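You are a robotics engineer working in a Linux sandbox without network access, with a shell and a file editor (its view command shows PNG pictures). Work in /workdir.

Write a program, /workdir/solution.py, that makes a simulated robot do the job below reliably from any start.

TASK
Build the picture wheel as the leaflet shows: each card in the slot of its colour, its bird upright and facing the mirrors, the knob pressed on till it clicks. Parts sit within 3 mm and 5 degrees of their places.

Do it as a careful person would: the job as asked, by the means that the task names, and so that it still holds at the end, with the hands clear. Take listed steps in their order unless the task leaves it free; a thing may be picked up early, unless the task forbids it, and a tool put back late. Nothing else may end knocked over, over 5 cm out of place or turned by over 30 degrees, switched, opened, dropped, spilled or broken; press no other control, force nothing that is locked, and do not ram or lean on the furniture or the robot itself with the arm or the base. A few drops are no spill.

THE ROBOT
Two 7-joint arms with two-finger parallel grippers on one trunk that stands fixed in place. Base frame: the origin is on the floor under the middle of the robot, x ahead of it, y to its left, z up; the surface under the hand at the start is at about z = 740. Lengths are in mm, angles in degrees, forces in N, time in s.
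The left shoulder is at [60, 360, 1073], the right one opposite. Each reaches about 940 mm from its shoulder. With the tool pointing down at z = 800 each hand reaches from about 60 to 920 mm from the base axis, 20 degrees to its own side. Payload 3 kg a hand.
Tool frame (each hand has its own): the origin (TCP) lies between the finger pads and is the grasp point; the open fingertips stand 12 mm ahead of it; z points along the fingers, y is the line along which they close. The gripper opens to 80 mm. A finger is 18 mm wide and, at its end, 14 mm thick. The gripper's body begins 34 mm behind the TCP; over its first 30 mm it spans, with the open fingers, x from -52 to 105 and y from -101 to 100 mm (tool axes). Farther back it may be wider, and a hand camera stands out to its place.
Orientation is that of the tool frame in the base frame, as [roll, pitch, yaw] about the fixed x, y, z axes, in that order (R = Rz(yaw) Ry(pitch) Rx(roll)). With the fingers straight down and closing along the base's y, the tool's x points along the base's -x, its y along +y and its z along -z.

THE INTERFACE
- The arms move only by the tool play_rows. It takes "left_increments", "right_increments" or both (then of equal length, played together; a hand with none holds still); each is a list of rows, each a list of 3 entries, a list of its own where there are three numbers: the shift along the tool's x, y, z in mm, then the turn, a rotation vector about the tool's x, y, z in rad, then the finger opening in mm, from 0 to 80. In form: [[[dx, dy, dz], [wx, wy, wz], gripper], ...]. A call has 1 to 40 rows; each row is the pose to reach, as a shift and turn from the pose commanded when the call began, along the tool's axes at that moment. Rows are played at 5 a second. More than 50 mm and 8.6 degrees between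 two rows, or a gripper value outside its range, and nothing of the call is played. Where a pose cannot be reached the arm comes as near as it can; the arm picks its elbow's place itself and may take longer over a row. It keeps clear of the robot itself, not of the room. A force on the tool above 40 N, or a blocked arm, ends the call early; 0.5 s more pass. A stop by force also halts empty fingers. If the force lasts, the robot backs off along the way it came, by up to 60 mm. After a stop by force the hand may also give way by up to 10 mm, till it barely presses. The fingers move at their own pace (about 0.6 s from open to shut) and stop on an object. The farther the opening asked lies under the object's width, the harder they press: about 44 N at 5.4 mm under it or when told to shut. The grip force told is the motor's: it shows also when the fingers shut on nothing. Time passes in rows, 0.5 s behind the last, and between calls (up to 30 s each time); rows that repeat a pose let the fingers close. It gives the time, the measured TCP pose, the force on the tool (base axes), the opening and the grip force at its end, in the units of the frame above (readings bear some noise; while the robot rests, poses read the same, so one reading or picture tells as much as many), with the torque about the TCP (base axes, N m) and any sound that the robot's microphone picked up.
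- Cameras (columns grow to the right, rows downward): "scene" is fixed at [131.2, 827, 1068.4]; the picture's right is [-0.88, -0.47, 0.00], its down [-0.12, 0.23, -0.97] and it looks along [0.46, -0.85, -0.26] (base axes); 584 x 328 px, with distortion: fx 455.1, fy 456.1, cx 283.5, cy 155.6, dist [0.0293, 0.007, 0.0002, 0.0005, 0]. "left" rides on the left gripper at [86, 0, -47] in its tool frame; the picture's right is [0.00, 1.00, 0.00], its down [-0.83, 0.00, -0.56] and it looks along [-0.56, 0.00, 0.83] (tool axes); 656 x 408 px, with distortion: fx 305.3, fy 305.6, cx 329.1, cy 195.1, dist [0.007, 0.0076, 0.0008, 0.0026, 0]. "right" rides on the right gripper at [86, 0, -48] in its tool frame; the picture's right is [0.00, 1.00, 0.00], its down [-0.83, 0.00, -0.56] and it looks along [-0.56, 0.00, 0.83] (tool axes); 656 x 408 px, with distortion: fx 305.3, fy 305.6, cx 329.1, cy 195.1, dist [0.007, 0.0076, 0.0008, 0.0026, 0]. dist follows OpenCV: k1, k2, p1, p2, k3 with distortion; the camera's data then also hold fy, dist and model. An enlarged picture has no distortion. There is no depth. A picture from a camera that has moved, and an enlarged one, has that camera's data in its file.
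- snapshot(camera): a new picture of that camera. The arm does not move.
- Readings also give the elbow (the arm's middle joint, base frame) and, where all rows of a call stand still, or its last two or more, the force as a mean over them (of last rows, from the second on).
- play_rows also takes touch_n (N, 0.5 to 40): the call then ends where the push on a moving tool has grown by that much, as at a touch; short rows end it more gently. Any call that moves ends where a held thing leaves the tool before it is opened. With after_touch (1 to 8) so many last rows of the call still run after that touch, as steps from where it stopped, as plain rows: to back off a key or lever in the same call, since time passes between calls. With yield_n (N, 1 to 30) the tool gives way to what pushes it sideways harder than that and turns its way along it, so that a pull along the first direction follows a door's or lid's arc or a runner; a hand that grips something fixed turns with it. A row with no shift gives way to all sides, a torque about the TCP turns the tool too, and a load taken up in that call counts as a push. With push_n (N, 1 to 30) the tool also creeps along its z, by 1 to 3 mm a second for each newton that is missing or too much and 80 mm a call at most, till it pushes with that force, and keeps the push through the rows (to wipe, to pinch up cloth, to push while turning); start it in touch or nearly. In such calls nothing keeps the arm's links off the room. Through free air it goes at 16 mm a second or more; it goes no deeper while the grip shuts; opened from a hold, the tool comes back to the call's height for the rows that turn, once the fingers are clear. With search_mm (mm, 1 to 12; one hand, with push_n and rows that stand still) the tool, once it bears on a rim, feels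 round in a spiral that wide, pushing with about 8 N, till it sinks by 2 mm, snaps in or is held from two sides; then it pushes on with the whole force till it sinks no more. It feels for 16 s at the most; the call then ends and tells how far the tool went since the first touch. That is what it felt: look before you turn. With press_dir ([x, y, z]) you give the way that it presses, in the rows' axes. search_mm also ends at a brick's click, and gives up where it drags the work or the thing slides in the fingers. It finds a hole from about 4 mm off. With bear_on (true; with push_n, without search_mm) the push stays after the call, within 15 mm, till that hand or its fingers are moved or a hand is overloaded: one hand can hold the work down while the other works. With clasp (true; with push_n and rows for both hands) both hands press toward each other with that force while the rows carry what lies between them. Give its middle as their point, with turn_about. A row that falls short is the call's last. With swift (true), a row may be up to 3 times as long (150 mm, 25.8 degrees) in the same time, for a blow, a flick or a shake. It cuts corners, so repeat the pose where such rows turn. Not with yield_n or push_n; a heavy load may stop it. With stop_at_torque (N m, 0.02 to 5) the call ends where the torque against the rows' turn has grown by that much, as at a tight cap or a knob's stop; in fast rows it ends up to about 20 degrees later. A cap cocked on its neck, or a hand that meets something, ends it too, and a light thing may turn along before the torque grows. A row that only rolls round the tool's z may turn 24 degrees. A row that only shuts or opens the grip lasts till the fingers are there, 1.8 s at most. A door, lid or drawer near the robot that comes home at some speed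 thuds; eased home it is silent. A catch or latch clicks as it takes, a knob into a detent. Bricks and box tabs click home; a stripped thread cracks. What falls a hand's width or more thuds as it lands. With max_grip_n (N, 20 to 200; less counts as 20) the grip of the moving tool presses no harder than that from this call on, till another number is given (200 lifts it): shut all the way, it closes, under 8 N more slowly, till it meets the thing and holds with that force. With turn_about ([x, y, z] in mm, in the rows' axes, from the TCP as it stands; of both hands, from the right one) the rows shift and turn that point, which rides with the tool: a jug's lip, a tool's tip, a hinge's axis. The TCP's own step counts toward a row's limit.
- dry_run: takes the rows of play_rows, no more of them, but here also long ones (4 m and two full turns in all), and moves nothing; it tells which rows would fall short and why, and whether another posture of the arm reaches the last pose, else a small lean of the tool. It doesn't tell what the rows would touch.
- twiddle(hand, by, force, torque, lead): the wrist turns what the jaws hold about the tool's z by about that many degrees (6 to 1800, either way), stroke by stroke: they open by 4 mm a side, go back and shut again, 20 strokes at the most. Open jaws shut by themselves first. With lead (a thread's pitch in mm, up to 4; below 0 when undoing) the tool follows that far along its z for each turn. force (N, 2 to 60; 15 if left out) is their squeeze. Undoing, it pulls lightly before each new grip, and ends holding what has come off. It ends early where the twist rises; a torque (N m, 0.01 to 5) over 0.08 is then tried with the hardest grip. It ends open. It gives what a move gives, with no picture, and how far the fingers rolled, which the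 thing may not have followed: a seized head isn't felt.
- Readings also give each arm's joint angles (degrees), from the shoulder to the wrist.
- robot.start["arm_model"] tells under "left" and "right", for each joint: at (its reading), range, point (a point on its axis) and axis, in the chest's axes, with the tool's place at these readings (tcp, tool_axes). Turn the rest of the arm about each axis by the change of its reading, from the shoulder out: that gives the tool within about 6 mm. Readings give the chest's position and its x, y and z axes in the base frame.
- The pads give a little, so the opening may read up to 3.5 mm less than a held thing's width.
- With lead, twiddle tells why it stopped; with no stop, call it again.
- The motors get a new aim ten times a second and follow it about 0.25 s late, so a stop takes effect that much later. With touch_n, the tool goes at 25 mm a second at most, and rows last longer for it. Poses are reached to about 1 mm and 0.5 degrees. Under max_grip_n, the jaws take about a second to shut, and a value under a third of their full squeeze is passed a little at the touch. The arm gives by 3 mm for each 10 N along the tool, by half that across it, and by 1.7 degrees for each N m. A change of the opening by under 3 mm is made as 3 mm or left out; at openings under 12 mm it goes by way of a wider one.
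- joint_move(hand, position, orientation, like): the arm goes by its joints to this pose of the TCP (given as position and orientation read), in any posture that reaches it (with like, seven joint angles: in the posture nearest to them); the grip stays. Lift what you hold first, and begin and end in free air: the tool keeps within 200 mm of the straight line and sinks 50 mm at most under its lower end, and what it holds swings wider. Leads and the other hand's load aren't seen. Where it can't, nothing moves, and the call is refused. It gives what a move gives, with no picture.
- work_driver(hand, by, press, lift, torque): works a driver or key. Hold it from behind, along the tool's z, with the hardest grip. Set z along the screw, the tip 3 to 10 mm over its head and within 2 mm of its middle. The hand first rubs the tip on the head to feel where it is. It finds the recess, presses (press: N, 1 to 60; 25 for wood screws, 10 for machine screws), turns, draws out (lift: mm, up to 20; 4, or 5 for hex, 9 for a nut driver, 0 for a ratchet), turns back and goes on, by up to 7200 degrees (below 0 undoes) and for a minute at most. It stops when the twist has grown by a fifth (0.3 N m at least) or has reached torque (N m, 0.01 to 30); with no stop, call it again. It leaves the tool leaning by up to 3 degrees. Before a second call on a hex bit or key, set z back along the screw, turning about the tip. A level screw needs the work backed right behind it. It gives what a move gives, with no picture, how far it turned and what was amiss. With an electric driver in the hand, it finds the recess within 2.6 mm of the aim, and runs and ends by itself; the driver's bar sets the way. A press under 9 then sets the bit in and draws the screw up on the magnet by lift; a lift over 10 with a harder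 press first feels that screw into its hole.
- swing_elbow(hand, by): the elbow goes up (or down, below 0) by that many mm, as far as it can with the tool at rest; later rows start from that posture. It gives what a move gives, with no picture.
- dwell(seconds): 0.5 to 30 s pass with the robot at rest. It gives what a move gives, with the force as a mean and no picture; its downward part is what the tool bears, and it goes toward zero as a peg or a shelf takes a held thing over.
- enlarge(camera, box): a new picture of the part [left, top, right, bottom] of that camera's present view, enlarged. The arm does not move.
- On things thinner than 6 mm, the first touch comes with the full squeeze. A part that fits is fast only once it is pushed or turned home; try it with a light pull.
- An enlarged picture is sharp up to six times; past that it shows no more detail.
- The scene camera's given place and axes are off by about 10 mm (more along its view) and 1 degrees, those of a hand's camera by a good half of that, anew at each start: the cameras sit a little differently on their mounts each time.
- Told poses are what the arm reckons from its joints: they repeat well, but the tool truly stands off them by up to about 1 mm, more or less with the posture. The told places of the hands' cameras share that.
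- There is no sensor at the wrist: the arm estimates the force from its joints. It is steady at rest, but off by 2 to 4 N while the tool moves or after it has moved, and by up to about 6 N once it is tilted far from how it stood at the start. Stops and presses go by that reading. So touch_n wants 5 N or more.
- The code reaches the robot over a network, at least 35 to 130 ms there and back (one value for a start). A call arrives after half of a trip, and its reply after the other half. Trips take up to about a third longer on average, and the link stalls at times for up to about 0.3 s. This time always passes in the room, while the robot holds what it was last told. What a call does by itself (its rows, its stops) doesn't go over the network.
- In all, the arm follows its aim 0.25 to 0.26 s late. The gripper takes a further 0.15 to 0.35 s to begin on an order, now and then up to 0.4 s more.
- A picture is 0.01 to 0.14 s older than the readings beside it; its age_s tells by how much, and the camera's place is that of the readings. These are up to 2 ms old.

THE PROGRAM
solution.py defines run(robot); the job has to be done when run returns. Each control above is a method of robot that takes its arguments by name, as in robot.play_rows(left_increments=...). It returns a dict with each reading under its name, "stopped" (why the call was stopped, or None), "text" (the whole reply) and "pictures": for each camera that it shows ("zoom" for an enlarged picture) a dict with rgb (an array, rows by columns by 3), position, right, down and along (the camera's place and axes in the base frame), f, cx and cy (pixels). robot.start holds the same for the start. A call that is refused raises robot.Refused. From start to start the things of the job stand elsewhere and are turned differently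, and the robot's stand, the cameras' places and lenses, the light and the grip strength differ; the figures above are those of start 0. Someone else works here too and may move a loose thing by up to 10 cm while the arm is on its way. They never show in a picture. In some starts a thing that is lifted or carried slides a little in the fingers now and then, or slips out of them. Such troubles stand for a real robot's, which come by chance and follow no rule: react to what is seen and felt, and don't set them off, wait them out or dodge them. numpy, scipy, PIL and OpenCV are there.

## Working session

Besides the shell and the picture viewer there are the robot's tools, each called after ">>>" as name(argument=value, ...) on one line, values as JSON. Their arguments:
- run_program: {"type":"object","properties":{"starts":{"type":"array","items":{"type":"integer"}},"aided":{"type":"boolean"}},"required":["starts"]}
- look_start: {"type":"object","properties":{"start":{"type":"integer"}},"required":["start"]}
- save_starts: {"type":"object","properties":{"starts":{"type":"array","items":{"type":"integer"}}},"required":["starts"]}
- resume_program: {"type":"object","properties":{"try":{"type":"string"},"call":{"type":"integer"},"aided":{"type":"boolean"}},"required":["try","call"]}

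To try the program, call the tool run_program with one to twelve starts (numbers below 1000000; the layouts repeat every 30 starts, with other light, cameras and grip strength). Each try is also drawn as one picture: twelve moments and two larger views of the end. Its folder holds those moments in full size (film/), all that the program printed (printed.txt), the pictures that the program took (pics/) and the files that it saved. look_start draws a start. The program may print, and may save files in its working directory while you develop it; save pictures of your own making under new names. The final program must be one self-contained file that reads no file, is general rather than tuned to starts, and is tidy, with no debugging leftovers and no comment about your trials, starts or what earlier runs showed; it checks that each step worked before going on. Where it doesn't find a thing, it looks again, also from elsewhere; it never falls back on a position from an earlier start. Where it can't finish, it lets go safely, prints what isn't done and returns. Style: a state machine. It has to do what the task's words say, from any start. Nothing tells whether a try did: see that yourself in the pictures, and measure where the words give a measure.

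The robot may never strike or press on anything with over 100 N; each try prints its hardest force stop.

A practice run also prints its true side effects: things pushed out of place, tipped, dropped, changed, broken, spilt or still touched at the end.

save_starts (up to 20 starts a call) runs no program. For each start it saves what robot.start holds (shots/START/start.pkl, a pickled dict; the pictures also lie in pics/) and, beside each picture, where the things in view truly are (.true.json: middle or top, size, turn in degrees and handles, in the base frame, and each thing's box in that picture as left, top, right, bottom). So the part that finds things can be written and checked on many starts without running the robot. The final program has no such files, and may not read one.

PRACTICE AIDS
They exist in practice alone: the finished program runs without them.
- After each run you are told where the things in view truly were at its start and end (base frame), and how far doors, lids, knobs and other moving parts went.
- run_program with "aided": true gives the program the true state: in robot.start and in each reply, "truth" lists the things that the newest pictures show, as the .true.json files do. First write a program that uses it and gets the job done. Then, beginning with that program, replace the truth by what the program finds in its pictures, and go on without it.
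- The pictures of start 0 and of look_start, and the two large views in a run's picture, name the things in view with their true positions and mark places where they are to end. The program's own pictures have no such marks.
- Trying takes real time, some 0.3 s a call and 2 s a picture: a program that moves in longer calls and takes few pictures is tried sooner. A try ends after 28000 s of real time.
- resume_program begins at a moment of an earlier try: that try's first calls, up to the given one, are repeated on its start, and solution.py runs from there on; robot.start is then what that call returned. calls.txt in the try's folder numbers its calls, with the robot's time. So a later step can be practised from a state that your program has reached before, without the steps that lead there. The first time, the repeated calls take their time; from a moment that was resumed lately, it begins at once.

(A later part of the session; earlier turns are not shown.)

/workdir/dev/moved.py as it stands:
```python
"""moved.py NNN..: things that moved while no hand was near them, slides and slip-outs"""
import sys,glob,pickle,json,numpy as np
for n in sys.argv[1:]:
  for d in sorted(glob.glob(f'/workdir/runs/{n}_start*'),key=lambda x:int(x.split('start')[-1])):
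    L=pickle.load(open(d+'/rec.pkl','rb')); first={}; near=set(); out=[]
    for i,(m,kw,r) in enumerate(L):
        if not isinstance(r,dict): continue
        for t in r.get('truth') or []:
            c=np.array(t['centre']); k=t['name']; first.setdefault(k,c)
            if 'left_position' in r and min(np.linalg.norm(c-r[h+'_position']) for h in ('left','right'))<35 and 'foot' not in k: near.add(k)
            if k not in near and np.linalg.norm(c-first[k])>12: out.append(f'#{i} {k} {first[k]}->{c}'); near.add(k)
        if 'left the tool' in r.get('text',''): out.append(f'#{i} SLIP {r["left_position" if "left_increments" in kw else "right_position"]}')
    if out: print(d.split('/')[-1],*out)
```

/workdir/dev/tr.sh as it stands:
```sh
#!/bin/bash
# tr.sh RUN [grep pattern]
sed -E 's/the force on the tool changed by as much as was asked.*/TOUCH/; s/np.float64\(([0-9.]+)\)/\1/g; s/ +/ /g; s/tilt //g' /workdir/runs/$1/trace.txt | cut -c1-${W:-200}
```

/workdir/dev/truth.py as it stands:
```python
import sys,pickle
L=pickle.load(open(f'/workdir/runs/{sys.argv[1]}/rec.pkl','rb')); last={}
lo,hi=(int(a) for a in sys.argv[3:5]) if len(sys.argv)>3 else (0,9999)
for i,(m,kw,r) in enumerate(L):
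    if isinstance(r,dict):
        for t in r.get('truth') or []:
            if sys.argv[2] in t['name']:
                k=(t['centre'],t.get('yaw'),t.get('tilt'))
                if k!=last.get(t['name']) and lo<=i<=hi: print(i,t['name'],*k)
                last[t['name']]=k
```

>>> run_program(starts=[14,10,26,27,1,9,13,15,16,17,20,21], aided=true)

```text
start 14: the program ran to its end; ended at 638 s after 396 calls; force stops 0; side effects: none; picture: runs/025_start14/film.png
truly, at the start (base frame, mm): walnut wheel foot middle [566.0, 17.0, 799.0], turned 173.0 degrees; brass bearing middle [586.0, 431.0, 753.0], turned -78.0 degrees; slotted platter middle [733.0, 346.0, 762.0], turned -49.0 degrees; mirror drum middle [797.0, -109.0, 778.0], turned 110.0 degrees; red bird card middle [689.0, -194.0, 774.0], turned -93.0 degrees; orange bird card middle [616.0, -245.0, 774.0], turned -93.0 degrees; yellow bird card middle [683.0, -302.0, 774.0], turned -93.0 degrees; green bird card middle [622.0, -137.0, 774.0], turned -93.0 degrees; teal bird card middle [613.0, -299.0, 774.0], turned -93.0 degrees; blue bird card middle [686.0, -248.0, 774.0], turned -93.0 degrees; purple bird card middle [619.0, -191.0, 774.0], turned -93.0 degrees; pink bird card middle [692.0, -141.0, 774.0], turned -93.0 degrees; ball knob middle [544.0, -286.0, 751.0], turned 148.0 degrees; bird card board middle [712.0, -223.0, 748.0], turned -93.0 degrees; platter board middle [698.0, 349.0, 750.0], turned -94.0 degrees
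truly, at the end (base frame, mm): walnut wheel foot middle [566.0, 17.0, 799.0], turned 173.0 degrees; brass bearing middle [566.0, 17.0, 775.0], turned 2.0 degrees; slotted platter middle [566.0, 17.0, 794.0], turned -156.0 degrees; mirror drum middle [566.0, 17.0, 817.0], turned -67.0 degrees; red bird card middle [594.0, -46.0, 812.0], turned -156.0 degrees; orange bird card middle [541.0, -48.0, 812.0], turned 159.0 degrees; yellow bird card middle [502.0, -12.0, 812.0], turned 114.0 degrees; green bird card middle [500.0, 42.0, 812.0], turned 69.0 degrees; teal bird card middle [537.0, 81.0, 812.0], turned 24.0 degrees; blue bird card middle [590.0, 83.0, 812.0], turned -21.0 degrees; purple bird card middle [629.0, 46.0, 812.0], turned -66.0 degrees; pink bird card middle [631.0, -7.0, 812.0], turned -111.0 degrees; ball knob middle [566.0, 17.0, 861.0], turned 111.0 degrees; platter board middle [698.0, 349.0, 750.0], turned -94.0 degrees
The picture wheel is built.
calls 397 clock 637.6 cpu 32

start 10: the program ran to its end; ended at 741 s after 481 calls; force stops 0; side effects: none; picture: runs/025_start10/film.png
truly, at the start (base frame, mm): walnut wheel foot middle [662.0, 4.0, 799.0], turned 25.0 degrees; brass bearing middle [596.0, 436.0, 753.0], turned 95.0 degrees; slotted platter middle [738.0, 339.0, 762.0], turned -50.0 degrees; mirror drum middle [809.0, -223.0, 779.0], turned -142.0 degrees; red bird card middle [680.0, -180.0, 774.0], turned -92.0 degrees; orange bird card middle [608.0, -231.0, 774.0], turned -92.0 degrees; yellow bird card middle [677.0, -288.0, 774.0], turned -92.0 degrees; green bird card middle [612.0, -123.0, 774.0], turned -92.0 degrees; teal bird card middle [607.0, -285.0, 774.0], turned -92.0 degrees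; blue bird card middle [678.0, -234.0, 774.0], turned -92.0 degrees; purple bird card middle [610.0, -177.0, 774.0], turned -92.0 degrees; pink bird card middle [682.0, -126.0, 774.0], turned -92.0 degrees; ball knob middle [557.0, -292.0, 751.0], turned -32.0 degrees; platter board middle [703.0, 342.0, 750.0], turned -95.0 degrees; bird card board middle [704.0, -208.0, 748.0], turned -92.0 degrees
truly, at the end (base frame, mm): walnut wheel foot middle [662.0, 4.0, 799.0], turned 25.0 degrees; brass bearing middle [662.0, 4.0, 775.0], turned 100.0 degrees; slotted platter middle [662.0, 4.0, 794.0], turned -154.0 degrees; mirror drum middle [662.0, 4.0, 817.0], turned 24.0 degrees; red bird card middle [693.0, -58.0, 812.0], turned -153.0 degrees; orange bird card middle [640.0, -62.0, 812.0], turned 161.0 degrees; yellow bird card middle [600.0, -27.0, 812.0], turned 116.0 degrees; green bird card middle [596.0, 26.0, 812.0], turned 71.0 degrees; teal bird card middle [631.0, 67.0, 812.0], turned 27.0 degrees; blue bird card middle [685.0, 71.0, 812.0], turned -18.0 degrees; purple bird card middle [725.0, 36.0, 812.0], turned -64.0 degrees; pink bird card middle [729.0, -18.0, 812.0], turned -109.0 degrees; ball knob middle [662.0, 4.0, 861.0], turned -28.0 degrees; platter board middle [703.0, 342.0, 750.0], turned -95.0 degrees
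purple: the purple is nowhere to be seen
purple: the purple is nowhere to be seen
purple: the purple is nowhere to be seen
The picture wheel is built.
calls 482 clock 740.7 cpu 39

start 26: the program ran to its end; ended at 303 s after 172 calls; force stops 0; side effects: none; picture: runs/025_start26/film.png
truly, at the start (base frame, mm): walnut wheel foot middle [572.0, 44.0, 799.0], turned 82.0 degrees; brass bearing middle [420.0, 341.0, 753.0], turned -98.0 degrees; slotted platter middle [554.0, 322.0, 762.0], turned -53.0 degrees; mirror drum middle [590.0, -185.0, 779.0], turned -135.0 degrees; red bird card middle [520.0, -192.0, 774.0], turned -90.0 degrees; orange bird card middle [450.0, -246.0, 774.0], turned -90.0 degrees; yellow bird card middle [520.0, -300.0, 774.0], turned -90.0 degrees; green bird card middle [450.0, -138.0, 774.0], turned -90.0 degrees; teal bird card middle [450.0, -300.0, 774.0], turned -90.0 degrees; blue bird card middle [520.0, -246.0, 774.0], turned -90.0 degrees; purple bird card middle [450.0, -192.0, 774.0], turned -90.0 degrees; pink bird card middle [520.0, -138.0, 774.0], turned -90.0 degrees; ball knob middle [395.0, -342.0, 751.0], turned -120.0 degrees; picture wheel leaflet middle [841.0, 136.0, 873.0], turned -100.0 degrees; bird card board middle [545.0, -219.0, 748.0], turned -90.0 degrees
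truly, at the end (base frame, mm): walnut wheel foot middle [572.0, 42.0, 799.0], turned 83.0 degrees; brass bearing middle [572.0, 42.0, 782.0], turned -68.0 degrees; slotted platter middle [554.0, 322.0, 762.0], turned -53.0 degrees; mirror drum middle [590.0, -185.0, 779.0], turned -135.0 degrees; red bird card middle [520.0, -192.0, 774.0], turned -90.0 degrees; orange bird card middle [450.0, -246.0, 774.0], turned -90.0 degrees; yellow bird card middle [520.0, -300.0, 774.0], turned -90.0 degrees; green bird card middle [450.0, -138.0, 774.0], turned -90.0 degrees; teal bird card middle [450.0, -300.0, 774.0], turned -90.0 degrees; blue bird card middle [520.0, -246.0, 774.0], turned -90.0 degrees; purple bird card middle [450.0, -192.0, 774.0], turned -90.0 degrees; pink bird card middle [520.0, -138.0, 774.0], turned -90.0 degrees; ball knob middle [395.0, -342.0, 751.0], turned -120.0 degrees; platter board middle [519.0, 327.0, 750.0], turned -98.0 degrees; bird card board middle [545.0, -219.0, 748.0], turned -90.0 degrees
bearing: it does not sit right
bearing: the fingers met something on their way to the bearing
bearing: the fingers met something on their way to the bearing
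bearing: the fingers met something on their way to the bearing
bearing: the fingers met something on their way to the bearing
bearing: the fingers met something on their way to the bearing
bearing: the fingers met something on their way to the bearing
bearing: the fingers met something on their way to the bearing
bearing: the fingers met something on their way to the bearing
bearing: the fingers met something on their way to the bearing
Not done: bearing, platter, drum, red, orange, yellow, green, teal, blue, purple, pink, knob
calls 173 clock 303.2 cpu 28

start 27: the program ran to its end; ended at 686 s after 436 calls; force stops 0; side effects: none; picture: runs/025_start27/film.png
truly, at the start (base frame, mm): walnut wheel foot middle [440.0, 74.0, 799.0], turned -63.0 degrees; brass bearing middle [476.0, 368.0, 753.0], turned 91.0 degrees; slotted platter middle [598.0, 367.0, 762.0], turned 84.0 degrees; mirror drum middle [582.0, -127.0, 779.0], turned 155.0 degrees; red bird card middle [430.0, -188.0, 774.0], turned -91.0 degrees; orange bird card middle [359.0, -241.0, 774.0], turned -91.0 degrees; yellow bird card middle [428.0, -296.0, 774.0], turned -91.0 degrees; green bird card middle [360.0, -133.0, 774.0], turned -91.0 degrees; teal bird card middle [358.0, -295.0, 774.0], turned -91.0 degrees; blue bird card middle [429.0, -242.0, 774.0], turned -91.0 degrees; purple bird card middle [360.0, -187.0, 774.0], turned -91.0 degrees; pink bird card middle [430.0, -134.0, 774.0], turned -91.0 degrees; ball knob middle [361.0, -361.0, 751.0], turned -117.0 degrees; picture wheel leaflet middle [852.0, -15.0, 873.0], turned -90.0 degrees; bird card board middle [454.0, -215.0, 748.0], turned -91.0 degrees
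truly, at the end (base frame, mm): walnut wheel foot middle [440.0, 74.0, 799.0], turned -63.0 degrees; slotted platter middle [441.0, 74.0, 794.0], turned -155.0 degrees; mirror drum middle [440.0, 74.0, 817.0], turned -21.0 degrees; red bird card middle [470.0, 11.0, 812.0], turned -155.0 degrees; orange bird card middle [417.0, 9.0, 812.0], turned 160.0 degrees; yellow bird card middle [377.0, 45.0, 812.0], turned 115.0 degrees; green bird card middle [375.0, 98.0, 812.0], turned 69.0 degrees; teal bird card middle [412.0, 138.0, 812.0], turned 25.0 degrees; blue bird card middle [465.0, 140.0, 812.0], turned -20.0 degrees; purple bird card middle [504.0, 103.0, 812.0], turned -65.0 degrees; pink bird card middle [506.0, 50.0, 812.0], turned -110.0 degrees; ball knob middle [440.0, 74.0, 861.0], turned 83.0 degrees; platter board middle [473.0, 351.0, 750.0], turned -91.0 degrees; bird card board middle [455.0, -215.0, 748.0], turned -91.0 degrees
orange: the orange is not where it was
The picture wheel is built.
calls 437 clock 686.5 cpu 35

start 1: the program ran to its end; ended at 630 s after 404 calls; force stops 0; side effects: none; picture: runs/025_start1/film.png
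truly, at the start (base frame, mm): walnut wheel foot middle [632.0, 30.0, 799.0], turned 137.0 degrees; brass bearing middle [506.0, 381.0, 753.0], turned 83.0 degrees; slotted platter middle [644.0, 289.0, 762.0], turned -55.0 degrees; mirror drum middle [698.0, -277.0, 779.0], turned 170.0 degrees; red bird card middle [578.0, -249.0, 774.0], turned -98.0 degrees; orange bird card middle [501.0, -293.0, 774.0], turned -98.0 degrees; yellow bird card middle [563.0, -356.0, 774.0], turned -98.0 degrees; green bird card middle [516.0, -186.0, 774.0], turned -98.0 degrees; teal bird card middle [493.0, -346.0, 774.0], turned -98.0 degrees; blue bird card middle [570.0, -303.0, 774.0], turned -98.0 degrees; purple bird card middle [508.0, -239.0, 774.0], turned -98.0 degrees; pink bird card middle [585.0, -196.0, 774.0], turned -98.0 degrees; ball knob middle [633.0, -333.0, 759.0], turned -125.0 degrees; bird card board middle [599.0, -279.0, 748.0], turned -98.0 degrees; platter board middle [610.0, 294.0, 750.0], turned -100.0 degrees
truly, at the end (base frame, mm): walnut wheel foot middle [632.0, 24.0, 799.0], turned 139.0 degrees; brass bearing middle [632.0, 25.0, 775.0], turned 174.0 degrees; slotted platter middle [632.0, 24.0, 794.0], turned -154.0 degrees; mirror drum middle [632.0, 25.0, 817.0], turned 25.0 degrees; red bird card middle [662.0, -38.0, 812.0], turned -154.0 degrees; orange bird card middle [609.0, -42.0, 812.0], turned 161.0 degrees; yellow bird card middle [569.0, -6.0, 812.0], turned 116.0 degrees; green bird card middle [566.0, 47.0, 812.0], turned 70.0 degrees; teal bird card middle [602.0, 88.0, 812.0], turned 26.0 degrees; blue bird card middle [655.0, 91.0, 812.0], turned -19.0 degrees; purple bird card middle [695.0, 55.0, 812.0],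 turned -64.0 degrees; pink bird card middle [698.0, 2.0, 812.0], turned -110.0 degrees; ball knob middle [632.0, 24.0, 861.0], turned -157.0 degrees; platter board middle [610.0, 295.0, 750.0], turned -100.0 degrees; bird card board middle [599.0, -280.0, 748.0], turned -98.0 degrees
The picture wheel is built.
calls 405 clock 629.7 cpu 34

start 9: the program ran to its end; ended at 796 s after 462 calls; force stops 0; side effects: none; picture: runs/025_start9/film.png
truly, at the start (base frame, mm): walnut wheel foot middle [372.0, 26.0, 799.0], turned 91.0 degrees; brass bearing middle [361.0, 343.0, 753.0], turned -44.0 degrees; slotted platter middle [531.0, 315.0, 762.0], turned -32.0 degrees; mirror drum middle [606.0, -91.0, 777.0], turned -154.0 degrees; red bird card middle [464.0, -187.0, 774.0], turned -90.0 degrees; orange bird card middle [394.0, -241.0, 774.0], turned -90.0 degrees; yellow bird card middle [464.0, -295.0, 774.0], turned -90.0 degrees; green bird card middle [394.0, -133.0, 774.0], turned -90.0 degrees; teal bird card middle [394.0, -295.0, 774.0], turned -90.0 degrees; blue bird card middle [464.0, -241.0, 774.0], turned -90.0 degrees; purple bird card middle [394.0, -187.0, 774.0], turned -90.0 degrees; pink bird card middle [464.0, -133.0, 774.0], turned -90.0 degrees; ball knob middle [615.0, -260.0, 759.0], turned -121.0 degrees; bird card board middle [489.0, -214.0, 748.0], turned -90.0 degrees; platter board middle [497.0, 307.0, 750.0], turned -77.0 degrees; picture wheel leaflet middle [852.0, -7.0, 873.0], turned -87.0 degrees
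truly, at the end (base frame, mm): walnut wheel foot middle [372.0, 26.0, 799.0], turned 91.0 degrees; slotted platter middle [372.0, 26.0, 794.0], turned -22.0 degrees; mirror drum middle [487.0, -46.0, 774.0], turned 151.0 degrees; red bird card middle [464.0, -187.0, 774.0], turned -90.0 degrees; orange bird card middle [394.0, -241.0, 774.0], turned -90.0 degrees; yellow bird card middle [464.0, -295.0, 774.0], turned -90.0 degrees; green bird card middle [394.0, -133.0, 774.0], turned -90.0 degrees; teal bird card middle [394.0, -295.0, 774.0], turned -90.0 degrees; blue bird card middle [464.0, -241.0, 774.0], turned -90.0 degrees; purple bird card middle [394.0, -187.0, 774.0], turned -90.0 degrees; pink bird card middle [464.0, -133.0, 774.0], turned -90.0 degrees; ball knob middle [615.0, -260.0, 759.0], turned -121.0 degrees; platter board middle [497.0, 307.0, 750.0], turned -77.0 degrees; bird card board middle [489.0, -214.0, 748.0], turned -90.0 degrees
drum: the drum slipped out of the fingers
drum: the drum is nowhere to be seen
drum: the drum is nowhere to be seen
drum: the drum is nowhere to be seen
drum: the drum is nowhere to be seen
drum: the drum is nowhere to be seen
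drum: the drum is nowhere to be seen
drum: the drum is nowhere to be seen
drum: the drum is nowhere to be seen
drum: the drum is nowhere to be seen
Not done: drum, red, orange, yellow, green, teal, blue, purple, pink, knob
calls 463 clock 795.9 cpu 52

start 13: the program ran to its end; ended at 580 s after 383 calls; force stops 0; side effects: none; picture: runs/025_start13/film.png
truly, at the start (base frame, mm): walnut wheel foot middle [514.0, -46.0, 799.0], turned -90.0 degrees; brass bearing middle [530.0, 384.0, 753.0], turned -38.0 degrees; slotted platter middle [682.0, 290.0, 762.0], turned -52.0 degrees; mirror drum middle [651.0, -170.0, 779.0], turned 100.0 degrees; red bird card middle [596.0, -219.0, 774.0], turned -92.0 degrees; orange bird card middle [524.0, -271.0, 774.0], turned -92.0 degrees; yellow bird card middle [592.0, -327.0, 774.0], turned -92.0 degrees; green bird card middle [527.0, -163.0, 774.0], turned -92.0 degrees; teal bird card middle [522.0, -325.0, 774.0], turned -92.0 degrees; blue bird card middle [594.0, -273.0, 774.0], turned -92.0 degrees; purple bird card middle [526.0, -217.0, 774.0], turned -92.0 degrees; pink bird card middle [597.0, -165.0, 774.0], turned -92.0 degrees; ball knob middle [774.0, -253.0, 751.0], turned -87.0 degrees; platter board middle [647.0, 294.0, 750.0], turned -97.0 degrees; bird card board middle [620.0, -247.0, 748.0], turned -92.0 degrees; picture wheel leaflet middle [1004.0, 37.0, 873.0], turned -73.0 degrees
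truly, at the end (base frame, mm): walnut wheel foot middle [514.0, -45.0, 799.0], turned -91.0 degrees; slotted platter middle [513.0, -45.0, 794.0], turned -155.0 degrees; mirror drum middle [513.0, -45.0, 817.0], turned -20.0 degrees; red bird card middle [543.0, -108.0, 812.0], turned -155.0 degrees; orange bird card middle [490.0, -111.0, 812.0], turned 160.0 degrees; yellow bird card middle [452.0, -74.0, 812.0], turned 115.0 degrees; green bird card middle [450.0, -22.0, 812.0], turned 70.0 degrees; teal bird card middle [484.0, 19.0, 812.0], turned 25.0 degrees; blue bird card middle [538.0, 21.0, 812.0], turned -20.0 degrees; purple bird card middle [577.0, -16.0, 812.0], turned -65.0 degrees; pink bird card middle [520.0, -452.0, 766.0], turned -180.0 degrees; ball knob middle [774.0, -253.0, 751.0], turned -87.0 degrees; platter board middle [647.0, 294.0, 750.0], turned -97.0 degrees; bird card board middle [612.0, -246.0, 748.0], turned -92.0 degrees
purple: the purple did not go in
pink: the pink does not lie in the fingers as it should
pink: the pink does not lie in the fingers as it should
pink: the pink does not lie in the fingers as it should
pink: the pink did not go in
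pink: the pink does not lie in the fingers as it should
pink: the pink does not lie in the fingers as it should
pink: the pink does not lie in the fingers as it should
pink: the pink does not lie in the fingers as it should
pink: the pink does not lie in the fingers as it should
pink: the pink does not lie in the fingers as it should
Not done: pink, knob
calls 384 clock 579.5 cpu 30

start 15: the program ran to its end; ended at 626 s after 403 calls; force stops 0; side effects: none; picture: runs/025_start15/film.png
truly, at the start (base frame, mm): walnut wheel foot middle [574.0, 90.0, 799.0], turned 35.0 degrees; brass bearing middle [494.0, 332.0, 753.0], turned -82.0 degrees; slotted platter middle [628.0, 351.0, 762.0], turned -37.0 degrees; mirror drum middle [593.0, -189.0, 779.0], turned 28.0 degrees; red bird card middle [524.0, -199.0, 774.0], turned -90.0 degrees; orange bird card middle [454.0, -253.0, 774.0], turned -90.0 degrees; yellow bird card middle [525.0, -307.0, 774.0], turned -90.0 degrees; green bird card middle [454.0, -145.0, 774.0], turned -90.0 degrees; teal bird card middle [455.0, -307.0, 774.0], turned -90.0 degrees; blue bird card middle [524.0, -253.0, 774.0], turned -90.0 degrees; purple bird card middle [454.0, -199.0, 774.0], turned -90.0 degrees; pink bird card middle [524.0, -145.0, 774.0], turned -90.0 degrees; ball knob middle [713.0, -263.0, 751.0], turned -5.0 degrees; bird card board middle [549.0, -226.0, 748.0], turned -90.0 degrees; platter board middle [593.0, 346.0, 750.0], turned -82.0 degrees; picture wheel leaflet middle [906.0, -4.0, 873.0], turned -93.0 degrees
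truly, at the end (base frame, mm): walnut wheel foot middle [574.0, 90.0, 799.0], turned 35.0 degrees; brass bearing middle [574.0, 90.0, 775.0], turned -70.0 degrees; slotted platter middle [574.0, 90.0, 794.0], turned -154.0 degrees; mirror drum middle [574.0, 90.0, 817.0], turned -154.0 degrees; red bird card middle [605.0, 28.0, 812.0], turned -154.0 degrees; orange bird card middle [552.0, 24.0, 812.0], turned 161.0 degrees; yellow bird card middle [511.0, 59.0, 812.0], turned 116.0 degrees; green bird card middle [507.0, 112.0, 812.0], turned 71.0 degrees; teal bird card middle [542.0, 153.0, 812.0], turned 26.0 degrees; blue bird card middle [596.0, 157.0, 812.0], turned -19.0 degrees; purple bird card middle [636.0, 121.0, 812.0], turned -64.0 degrees; pink bird card middle [640.0, 68.0, 812.0], turned -109.0 degrees; ball knob middle [574.0, 90.0, 861.0], turned -43.0 degrees; platter board middle [594.0, 346.0, 750.0], turned -82.0 degrees; bird card board middle [549.0, -226.0, 748.0], turned -90.0 degrees
The picture wheel is built.
calls 404 clock 625.9 cpu 30

start 16: the program ran to its end; ended at 759 s after 486 calls; force stops 0; side effects: none; picture: runs/025_start16/film.png
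truly, at the start (base frame, mm): walnut wheel foot middle [485.0, 64.0, 799.0], turned 156.0 degrees; brass bearing middle [453.0, 341.0, 753.0], turned 114.0 degrees; slotted platter middle [608.0, 352.0, 762.0], turned -36.0 degrees; mirror drum middle [673.0, -153.0, 779.0], turned -42.0 degrees; red bird card middle [577.0, -195.0, 774.0], turned -100.0 degrees; orange bird card middle [499.0, -236.0, 774.0], turned -100.0 degrees; yellow bird card middle [558.0, -302.0, 774.0], turned -100.0 degrees; green bird card middle [518.0, -130.0, 774.0], turned -100.0 degrees; teal bird card middle [489.0, -290.0, 774.0], turned -100.0 degrees; blue bird card middle [568.0, -249.0, 774.0], turned -100.0 degrees; purple bird card middle [508.0, -183.0, 774.0], turned -100.0 degrees; pink bird card middle [586.0, -142.0, 774.0], turned -100.0 degrees; ball knob middle [455.0, -293.0, 759.0], turned -14.0 degrees; platter board middle [573.0, 347.0, 750.0], turned -81.0 degrees; bird card board middle [597.0, -226.0, 748.0], turned -100.0 degrees
truly, at the end (base frame, mm): walnut wheel foot middle [485.0, 64.0, 799.0], turned 156.0 degrees; brass bearing middle [485.0, 64.0, 775.0], turned 179.0 degrees; slotted platter middle [485.0, 64.0, 794.0], turned -156.0 degrees; mirror drum middle [485.0, 64.0, 817.0], turned 157.0 degrees; red bird card middle [514.0, 0.0, 812.0], turned -156.0 degrees; orange bird card middle [460.0, -1.0, 812.0], turned 159.0 degrees; yellow bird card middle [421.0, 36.0, 812.0], turned 114.0 degrees; green bird card middle [420.0, 90.0, 812.0], turned 69.0 degrees; teal bird card middle [457.0, 128.0, 812.0], turned 24.0 degrees; blue bird card middle [511.0, 130.0, 812.0], turned -21.0 degrees; purple bird card middle [549.0, 93.0,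 812.0], turned -66.0 degrees; pink bird card middle [550.0, 39.0, 812.0], turned -111.0 degrees; ball knob middle [485.0, 64.0, 861.0], turned 2.0 degrees; platter board middle [573.0, 347.0, 750.0], turned -81.0 degrees; bird card board middle [598.0, -227.0, 748.0], turned -100.0 degrees
The picture wheel is built.
calls 487 clock 759.3 cpu 39

start 17: the program ran to its end; ended at 681 s after 441 calls; force stops 0; side effects: none; picture: runs/025_start17/film.png
truly, at the start (base frame, mm): walnut wheel foot middle [514.0, -75.0, 799.0], turned -170.0 degrees; brass bearing middle [412.0, 233.0, 753.0], turned -72.0 degrees; slotted platter middle [575.0, 242.0, 762.0], turned -47.0 degrees; mirror drum middle [650.0, -353.0, 779.0], turned 90.0 degrees; red bird card middle [517.0, -295.0, 774.0], turned -95.0 degrees; orange bird card middle [442.0, -343.0, 774.0], turned -95.0 degrees; yellow bird card middle [507.0, -402.0, 774.0], turned -95.0 degrees; green bird card middle [452.0, -235.0, 774.0], turned -95.0 degrees; teal bird card middle [438.0, -396.0, 774.0], turned -95.0 degrees; blue bird card middle [512.0, -349.0, 774.0], turned -95.0 degrees; purple bird card middle [447.0, -289.0, 774.0], turned -95.0 degrees; pink bird card middle [521.0, -241.0, 774.0], turned -95.0 degrees; ball knob middle [573.0, -375.0, 759.0], turned 78.0 degrees; bird card board middle [539.0, -324.0, 748.0], turned -95.0 degrees; picture wheel leaflet middle [854.0, -65.0, 873.0], turned -91.0 degrees; platter board middle [540.0, 243.0, 750.0], turned -92.0 degrees
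truly, at the end (base frame, mm): walnut wheel foot middle [514.0, -75.0, 799.0], turned -170.0 degrees; brass bearing middle [514.0, -75.0, 775.0], turned 22.0 degrees; slotted platter middle [514.0, -75.0, 794.0], turned -156.0 degrees; mirror drum middle [514.0, -75.0, 817.0], turned -66.0 degrees; red bird card middle [543.0, -139.0, 812.0], turned -156.0 degrees; orange bird card middle [489.0, -141.0, 812.0], turned 159.0 degrees; yellow bird card middle [450.0, -104.0, 812.0], turned 114.0 degrees; green bird card middle [449.0, -51.0, 812.0], turned 69.0 degrees; teal bird card middle [485.0, -12.0, 812.0], turned 24.0 degrees; blue bird card middle [538.0, -10.0, 812.0], turned -21.0 degrees; purple bird card middle [577.0, -46.0, 812.0], turned -66.0 degrees; pink bird card middle [579.0, -100.0, 812.0], turned -111.0 degrees; ball knob middle [514.0, -75.0, 861.0], turned 30.0 degrees; bird card board middle [541.0, -324.0, 748.0], turned -95.0 degrees; platter board middle [540.0, 243.0, 750.0], turned -92.0 degrees
The picture wheel is built.
calls 442 clock 680.8 cpu 41

start 20: the program ran to its end; ended at 712 s after 440 calls; force stops 0; side effects: none; picture: runs/025_start20/film.png
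truly, at the start (base frame, mm): walnut wheel foot middle [610.0, 85.0, 799.0], turned 4.0 degrees; brass bearing middle [501.0, 319.0, 753.0], turned 12.0 degrees; slotted platter middle [665.0, 320.0, 762.0], turned -45.0 degrees; mirror drum middle [752.0, -67.0, 776.0], turned 93.0 degrees; red bird card middle [630.0, -165.0, 774.0], turned -95.0 degrees; orange bird card middle [556.0, -212.0, 774.0], turned -95.0 degrees; yellow bird card middle [620.0, -273.0, 774.0], turned -95.0 degrees; green bird card middle [565.0, -105.0, 774.0], turned -95.0 degrees; teal bird card middle [551.0, -266.0, 774.0], turned -95.0 degrees; blue bird card middle [625.0, -219.0, 774.0], turned -95.0 degrees; purple bird card middle [560.0, -159.0, 774.0], turned -95.0 degrees; pink bird card middle [635.0, -111.0, 774.0], turned -95.0 degrees; ball knob middle [519.0, -261.0, 759.0], turned 149.0 degrees; platter board middle [630.0, 320.0, 750.0], turned -90.0 degrees; bird card board middle [653.0, -194.0, 748.0], turned -95.0 degrees; picture wheel leaflet middle [985.0, 34.0, 873.0], turned -75.0 degrees
truly, at the end (base frame, mm): walnut wheel foot middle [610.0, 85.0, 799.0], turned 4.0 degrees; slotted platter middle [610.0, 84.0, 794.0], turned -141.0 degrees; mirror drum middle [610.0, 84.0, 817.0], turned -51.0 degrees; red bird card middle [654.0, 30.0, 812.0], turned -141.0 degrees; orange bird card middle [603.0, 15.0, 812.0], turned 174.0 degrees; yellow bird card middle [556.0, 40.0, 812.0], turned 129.0 degrees; green bird card middle [540.0, 91.0, 812.0], turned 84.0 degrees; teal bird card middle [566.0, 138.0, 812.0], turned 39.0 degrees; blue bird card middle [617.0, 154.0, 812.0], turned -6.0 degrees; purple bird card middle [664.0, 128.0, 812.0],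 turned -51.0 degrees; pink bird card middle [680.0, 78.0, 812.0], turned -96.0 degrees; ball knob middle [610.0, 85.0, 861.0], turned 147.0 degrees; platter board middle [630.0, 320.0, 750.0], turned -90.0 degrees
red: the red did not go in
green: the green did not go in
teal: the teal did not go in
blue: the blue did not go in
The picture wheel is built.
calls 441 clock 712.4 cpu 33

start 21: the program ran to its end; ended at 692 s after 443 calls; force stops 0; side effects: none; picture: runs/025_start21/film.png
truly, at the start (base frame, mm): walnut wheel foot middle [459.0, 71.0, 799.0], turned 84.0 degrees; brass bearing middle [412.0, 390.0, 753.0], turned 73.0 degrees; slotted platter middle [583.0, 336.0, 762.0], turned -33.0 degrees; mirror drum middle [579.0, -115.0, 779.0], turned 166.0 degrees; red bird card middle [497.0, -191.0, 774.0], turned -91.0 degrees; orange bird card middle [426.0, -244.0, 774.0], turned -91.0 degrees; yellow bird card middle [494.0, -299.0, 774.0], turned -91.0 degrees; green bird card middle [428.0, -136.0, 774.0], turned -91.0 degrees; teal bird card middle [424.0, -298.0, 774.0], turned -91.0 degrees; blue bird card middle [496.0, -245.0, 774.0], turned -91.0 degrees; purple bird card middle [427.0, -190.0, 774.0], turned -91.0 degrees; pink bird card middle [498.0, -137.0, 774.0], turned -91.0 degrees; ball knob middle [674.0, -145.0, 751.0], turned -129.0 degrees; bird card board middle [521.0, -219.0, 748.0], turned -91.0 degrees; platter board middle [549.0, 329.0, 750.0], turned -78.0 degrees
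truly, at the end (base frame, mm): walnut wheel foot middle [460.0, 71.0, 799.0], turned 84.0 degrees; brass bearing middle [459.0, 71.0, 775.0], turned 157.0 degrees; slotted platter middle [460.0, 71.0, 794.0], turned -155.0 degrees; mirror drum middle [460.0, 71.0, 817.0], turned -21.0 degrees; red bird card middle [490.0, 8.0, 812.0], turned -155.0 degrees; orange bird card middle [436.0, 5.0, 812.0], turned 160.0 degrees; yellow bird card middle [396.0, 42.0, 812.0], turned 115.0 degrees; green bird card middle [394.0, 95.0, 812.0], turned 70.0 degrees; teal bird card middle [430.0, 134.0, 812.0], turned 25.0 degrees; blue bird card middle [484.0, 137.0, 812.0], turned -20.0 degrees; purple bird card middle [523.0, 101.0, 812.0], turned -65.0 degrees; pink bird card middle [525.0, 47.0, 812.0], turned -110.0 degrees; ball knob middle [460.0, 71.0, 861.0], turned -140.0 degrees; platter board middle [549.0, 329.0, 750.0], turned -78.0 degrees; bird card board middle [521.0, -219.0, 748.0], turned -91.0 degrees
drum: the drum slipped out of the fingers
The picture wheel is built.
calls 444 clock 691.7 cpu 35
```

```bash
cd /workdir; python dev/sum.py 025 | uniq -w 45; python dev/moved.py 025; W=170 dev/tr.sh 025_start26 | sed -n 4,42p
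```

```text
== 025_start1 t=630 cards off 1.3 yaw 1 tilt 0 | drum -1 z817 | knob z861 | elbow 5 short 0 feel 3 setdown 0 str 1 tw 1
== 025_start9 t=796 cards off 299.8 yaw 158 tilt 0 | drum -7 z774 | knob z759 | elbow 14 short 0 feel 0 setdown 0 str 0 tw 0
     #122 right [516.6, -44.3, 922.5] F [-0.8, -0.4, 1.1] w 0.0 heard: thud | stopped in row 9 (right hand): the held thing left the tool; the commanded pose is now the measu
     TROUBLE the drum slipped out of the fingers #122 q [0.93]
     TROUBLE the drum is nowhere to be seen #162 q [0.0]
== 025_start10 t=741 cards off 1.3 yaw 1 tilt 0 | drum -2 z817 | knob z861 | elbow 9 short 0 feel 2 setdown 0 str 1 tw 1
     TROUBLE the purple is nowhere to be seen #299 q [0.87]
== 025_start13 t=580 cards off 390.4 yaw 70 tilt 6 | drum 0 z817 | knob z751 | elbow 6 short 0 feel 1 setdown 1 str 0 tw 1
     TROUBLE the purple did not go in #311 q [0.62, 0.82]
     TROUBLE the pink does not lie in the fingers as it should #335 q [0.26, 0.75]
     TROUBLE the pink did not go in #356 q [0.29, 0.75]
     TROUBLE the pink does not lie in the fingers as it should #359 q [0.29, 0.76]
== 025_start14 t=638 cards off 1.3 yaw 0 tilt 0 | drum -1 z817 | knob z861 | elbow 4 short 0 feel 1 setdown 0 str 0 tw 1
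== 025_start15 t=626 cards off 1.3 yaw 0 tilt 0 | drum 0 z817 | knob z861 | elbow 10 short 0 feel 2 setdown 0 str 0 tw 1
== 025_start16 t=759 cards off 1.1 yaw 0 tilt 0 | drum -2 z817 | knob z861 | elbow 13 short 0 feel 2 setdown 0 str 2 tw 1
== 025_start17 t=681 cards off 1.1 yaw 0 tilt 0 | drum 0 z817 | knob z861 | elbow 12 short 0 feel 2 setdown 0 str 3 tw 1
== 025_start20 t=712 cards off 1.4 yaw 0 tilt 0 | drum 0 z817 | knob z861 | elbow 6 short 0 feel 6 setdown 0 str 0 tw 1
     TROUBLE the red did not go in #137 q [0.82, 0.84]
     TROUBLE the green did not go in #222 q [0.88, 0.87]
     TROUBLE the teal did not go in #258 q [0.92, 0.85]
     TROUBLE the blue did not go in #311 q [0.86, 0.8]
== 025_start21 t=692 cards off 0.8 yaw 0 tilt 0 | drum -1 z817 | knob z861 | elbow 10 short 0 feel 2 setdown 0 str 1 tw 1
     #103 right [579.2, -115.5, 914.9] F [-1.9, 2.0, -0.8] w 0.0 stopped in row 3 (right hand): the held thing left the tool; the commanded pose is now the measured one
     TROUBLE the drum slipped out of the fingers #103 q [0.84]
== 025_start26 t=303 cards off 339.8 yaw 172 tilt 0 | drum 8 z779 | knob z751 | elbow 3 short 0 feel 0 setdown 0 str 0 tw 0
     TROUBLE the fingers met something on their way to the bearing #70 q [0.97]
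== 025_start27 t=686 cards off 1.7 yaw 1 tilt 0 | drum -1 z817 | knob z861 | elbow 12 short 0 feel 2 setdown 0 str 2 tw 1
     TROUBLE the orange is not where it was #152 q [0.11]
025_start9 #122 SLIP [516.6, -44.3, 922.5]
025_start21 #103 SLIP [579.2, -115.5, 914.9]
 calibrated left [ 87. 0.2 -55.9] [571.3 43. 740. ] ERR [-0.7 -0.9 0.5] 0/0 q 0.93
[locate bearing] #33 t=56
 measure bearing True [420.5 340.8 751.9] ERR [ 0.5 -0.2 -1.1] 0/0 q 0.91
[grasp bearing] #38 t=68
 grasp at [420.5 340.8 760.4] yaw -40 lean 0
 lower left -0.1 F [0.0, -1.8, -0.1]
 took left 26.5 [-0.5, -1.4, -0.1] [6.0, 18.0, -0.3, 159.8, 11.4, 2.0, -45.8]
[aim bearing] #47 t=81
 elbow right [15.9, -26.0, -31.6, 146.0, -15.8, 57.7, -4.6] -> [-16.6, -22.3, -0.6, 146.7, 0.0, 55.5, -17.4]
 load moved 1.1 hold [-0.2 -0.6 7.7] lean 0.1 REL [ 0.5 -0.6 0.3] q [1.0, 0.96]
[insert bearing] #53 t=92
 lower left 0.2 F [-0.5, -1.4, 0.4]
[check bearing] #60 t=101
 at seat bearing q 0.98 off [-0.1 0.6 6.2] lean 1.0 yaw 3.2 ERR [ 0.3 -0.4 -1.5] 1/1 
[grasp bearing] #63 t=103
 grasp at [572.1 43.7 792. ] yaw -67 lean 25
 #69 left [570.6, 46.2, 801.0] F [-3.4, -0.6, -1.2] w 42.3 stopped in row 9 (left hand): TOUCH
 #70 left [570.8, 45.9, 800.3] F [-1.9, -1.1, -0.8] w 42.3 stopped in row 3 (left hand): TOUCH
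 lower left 8.0 F [-1.9, -1.1, -0.8]
 TROUBLE the fingers met something on their way to the bearing #70 q [0.97]
[recover bearing] #70 t=116
[locate bearing] #70 t=116
 measure bearing True [572.5 41.4 780.7] ERR [ 0.5 -0.6 -1.3] 0/1 q 0.85
[grasp bearing] #74 t=123
 grasp at [572.5 41.3 792.2] yaw -222 lean 24
 #83 left [574.7, 38.5, 800.7] F [1.1, -2.3, -2.1] w 42.3 stopped in row 9 (left hand): TOUCH
 #84 left [574.0, 39.0, 800.8] F [-1.1, -2.7, -0.2] w 42.3 stopped in row 3 (left hand): TOUCH
 lower left 8.3 F [-1.1, -2.7, -0.2]
 TROUBLE the fingers met something on their way to the bearing #84 q [0.93]
[recover bearing] #84 t=141
[locate bearing] #84 t=141
 measure bearing True [571.1 42.7 780.8] ERR [ 0.1 -0.3 -1.2] 0/1 q 0.89
[grasp bearing] #89 t=153
 grasp at [571.2 42.6 792.3] yaw 53 lean 24
 #96 left [567.6, 39.9, 801.2] F [0.3, -1.3, 0.2] w 42.3 stopped in row 8 (left hand): TOUCH
 #97 left [567.9, 39.8, 801.1] F [1.3, -0.4, -0.2] w 42.3 stopped in row 2 (left hand): TOUCH
 lower left 9.4 F [1.3, -0.4, -0.2]
 TROUBLE the fingers met something on their way to the bearing #97 q [0.94]
[recover bearing] #97 t=168
```

```bash
cd /workdir && W=170 dev/tr.sh 025_start13 | sed -n '/locate purple/,$p' | head -60; python dev/truth.py 025_start13 "pink bird card" 300 360 | uniq -f1 | head -20
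```

```text
[locate purple] #288 t=448
 measure purple True [ 518. -215.2 746.9] ERR [-0.8 1.2 -1.1] 1/4 dyaw 1.0 q 0.70
[grasp purple] #292 t=456
 grasp at [ 518.3 -216.3 793.9] yaw 89 lean 1
 lower left 0.1 F [1.4, 0.5, 1.7]
 took right 3.0 [1.3, 0.4, 1.6] [29.8, 21.5, -10.3, 140.2, 15.9, 18.6, -83.3]
[aim purple] #300 t=466
 load moved 2.4 hold [-2.2 -0.4 47.8] lean 2.7 REL [-1.2 2.7 -2.1] q [0.62, 0.82]
[insert purple] #303 t=469
 lower left -0.2 F [0.6, 0.1, 0.8]
 #309 right [579.4, -20.1, 839.9] F [1.4, -0.4, 1.8] w 3.0 stopped in row 6 (right hand): TOUCH
 #310 right [579.4, -19.6, 839.7] F [1.2, -0.3, 2.7] w 3.0 stopped in row 4 (right hand): TOUCH
 lower left 6.5 F [1.2, -0.3, 2.7]
 TROUBLE the purple did not go in #311 q [0.62, 0.82]
[recover purple] #311 t=481
[aim purple] #311 t=481
 load moved 2.9 hold [-0.4 0. 45.6] lean 1.2 REL [ 0.4 0.1 -0.5] q [0.71, 0.81]
[insert purple] #314 t=483
 lower left -0.2 F [0.3, 1.0, 1.1]
 lower left 0.5 F [0.3, -0.4, 1.0]
[check purple] #319 t=492
 at seat purple q 0.88 off [0. 0.2 0.3] lean 0.4 yaw 0.2 ERR [ 0.1 0.4 -0.3] 0/0 dyaw -0.4
[locate pink] #322 t=495
 measure pink True [ 590.5 -164.1 749.5] ERR [0.4 0.9 1.5] 2/0 dyaw 0.4 q 0.68
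[grasp pink] #326 t=502
 grasp at [ 588.6 -164.1 796.5] yaw 88 lean 2
 lower left 0.3 F [1.1, -0.8, -0.4]
 took right 2.2 [-0.4, -0.9, -0.3] [32.6, 29.7, -11.1, 124.9, 10.4, 24.1, -74.7]
[aim pink] #332 t=511
 TROUBLE the pink does not lie in the fingers as it should #335 q [0.26, 0.75]
[recover pink] #335 t=513
[aim pink] #335 t=513
 load moved 5.8 hold [-5.3 2.3 47.4] lean 0.3 REL [-0.9 3.4 0.7] q [0.27, 0.75]
 TROUBLE the pink does not lie in the fingers as it should #341 q [0.28, 0.75]
[recover pink] #341 t=516
[aim pink] #341 t=516
 TROUBLE the pink does not lie in the fingers as it should #344 q [0.31, 0.74]
[recover pink] #344 t=518
[aim pink] #344 t=518
 load moved 0.3 hold [-5.5 2.3 47.6] lean 0.2 REL [-1.1 4.1 0.4] q [0.29, 0.75]
[insert pink] #347 t=520
 lower left -1.0 F [0.5, -0.9, -0.3]
 #353 right [579.9, -76.4, 842.1] F [1.0, 0.9, 0.2] w 2.2 stopped in row 6 (right hand): TOUCH
 #354 right [579.9, -76.1, 841.7] F [2.0, 0.6, 0.3] w 2.2 stopped in row 4 (right hand): TOUCH
 lower left 8.8 F [2.0, 0.6, 0.3]
 #355 right [581.5, -72.4, 840.6] F [1.5, -2.1, 5.8] w 2.2 the right tool went since the first touch: [1.5, 3.5, -0.7]
 pushed [581.5, -72.4, 840.6] [1.5, -2.1, 5.8] False
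 TROUBLE the pink did not go in #356 q [0.29, 0.75]
[recover pink] #356 t=549
[aim pink] #356 t=549
 TROUBLE the pink does not lie in the fingers as it should #359 q [0.29, 0.76]
[recover pink] #359 t=551
[aim pink] #359 t=551
 TROUBLE the pink does not lie in the fingers as it should #362 q [0.21, 0.77]
[recover pink] #362 t=552
[aim pink] #362 t=552
 TROUBLE the pink does not lie in the fingers as it should #365 q [0.26, 0.74]
[recover pink] #365 t=554
[aim pink] #365 t=554
 TROUBLE the pink does not lie in the fingers as it should #368 q [0.25, 0.75]
331 pink bird card [589.0, -164.0, 774.0] -92.0 2
332 pink bird card [590.0, -164.0, 799.0] -92.0 2
333 pink bird card [579.0, -70.0, 898.0] -111.0 1
334 pink bird card [579.0, -70.0, 897.0] -111.0 1
336 pink bird card [579.0, -71.0, 897.0] -112.0 0
339 pink bird card [580.0, -75.0, 897.0] -111.0 0
342 pink bird card [580.0, -75.0, 897.0] -111.0 1
345 pink bird card [581.0, -76.0, 898.0] -111.0 0
348 pink bird card [579.0, -75.0, 828.0] -111.0 0
349 pink bird card [580.0, -75.0, 825.0] -111.0 0
350 pink bird card [580.0, -76.0, 823.0] -111.0 0
351 pink bird card [580.0, -75.0, 823.0] -111.0 0
352 pink bird card [579.0, -75.0, 823.0] -111.0 0
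353 pink bird card [580.0, -76.0, 820.0] -111.0 0
354 pink bird card [580.0, -76.0, 819.0] -111.0 0
355 pink bird card [582.0, -72.0, 818.0] -107.0 0
356 pink bird card [579.0, -76.0, 828.0] -112.0 0
357 pink bird card [580.0, -76.0, 898.0] -112.0 0
360 pink bird card [579.0, -75.0, 898.0] -111.0 0
```

```bash
cd /workdir && python dev/replay.py runs/025_start13 302 325 334 own >/dev/null; python - <<'E'
import cv2; print(cv2.imread('/workdir/tmp/a.png').shape)
E
```

```text
(816, 1312, 3)
```

```bash
cd /workdir && python dev/replay.py runs/025_start13 303 326 335 own >/dev/null
```

```text
(no output)
```

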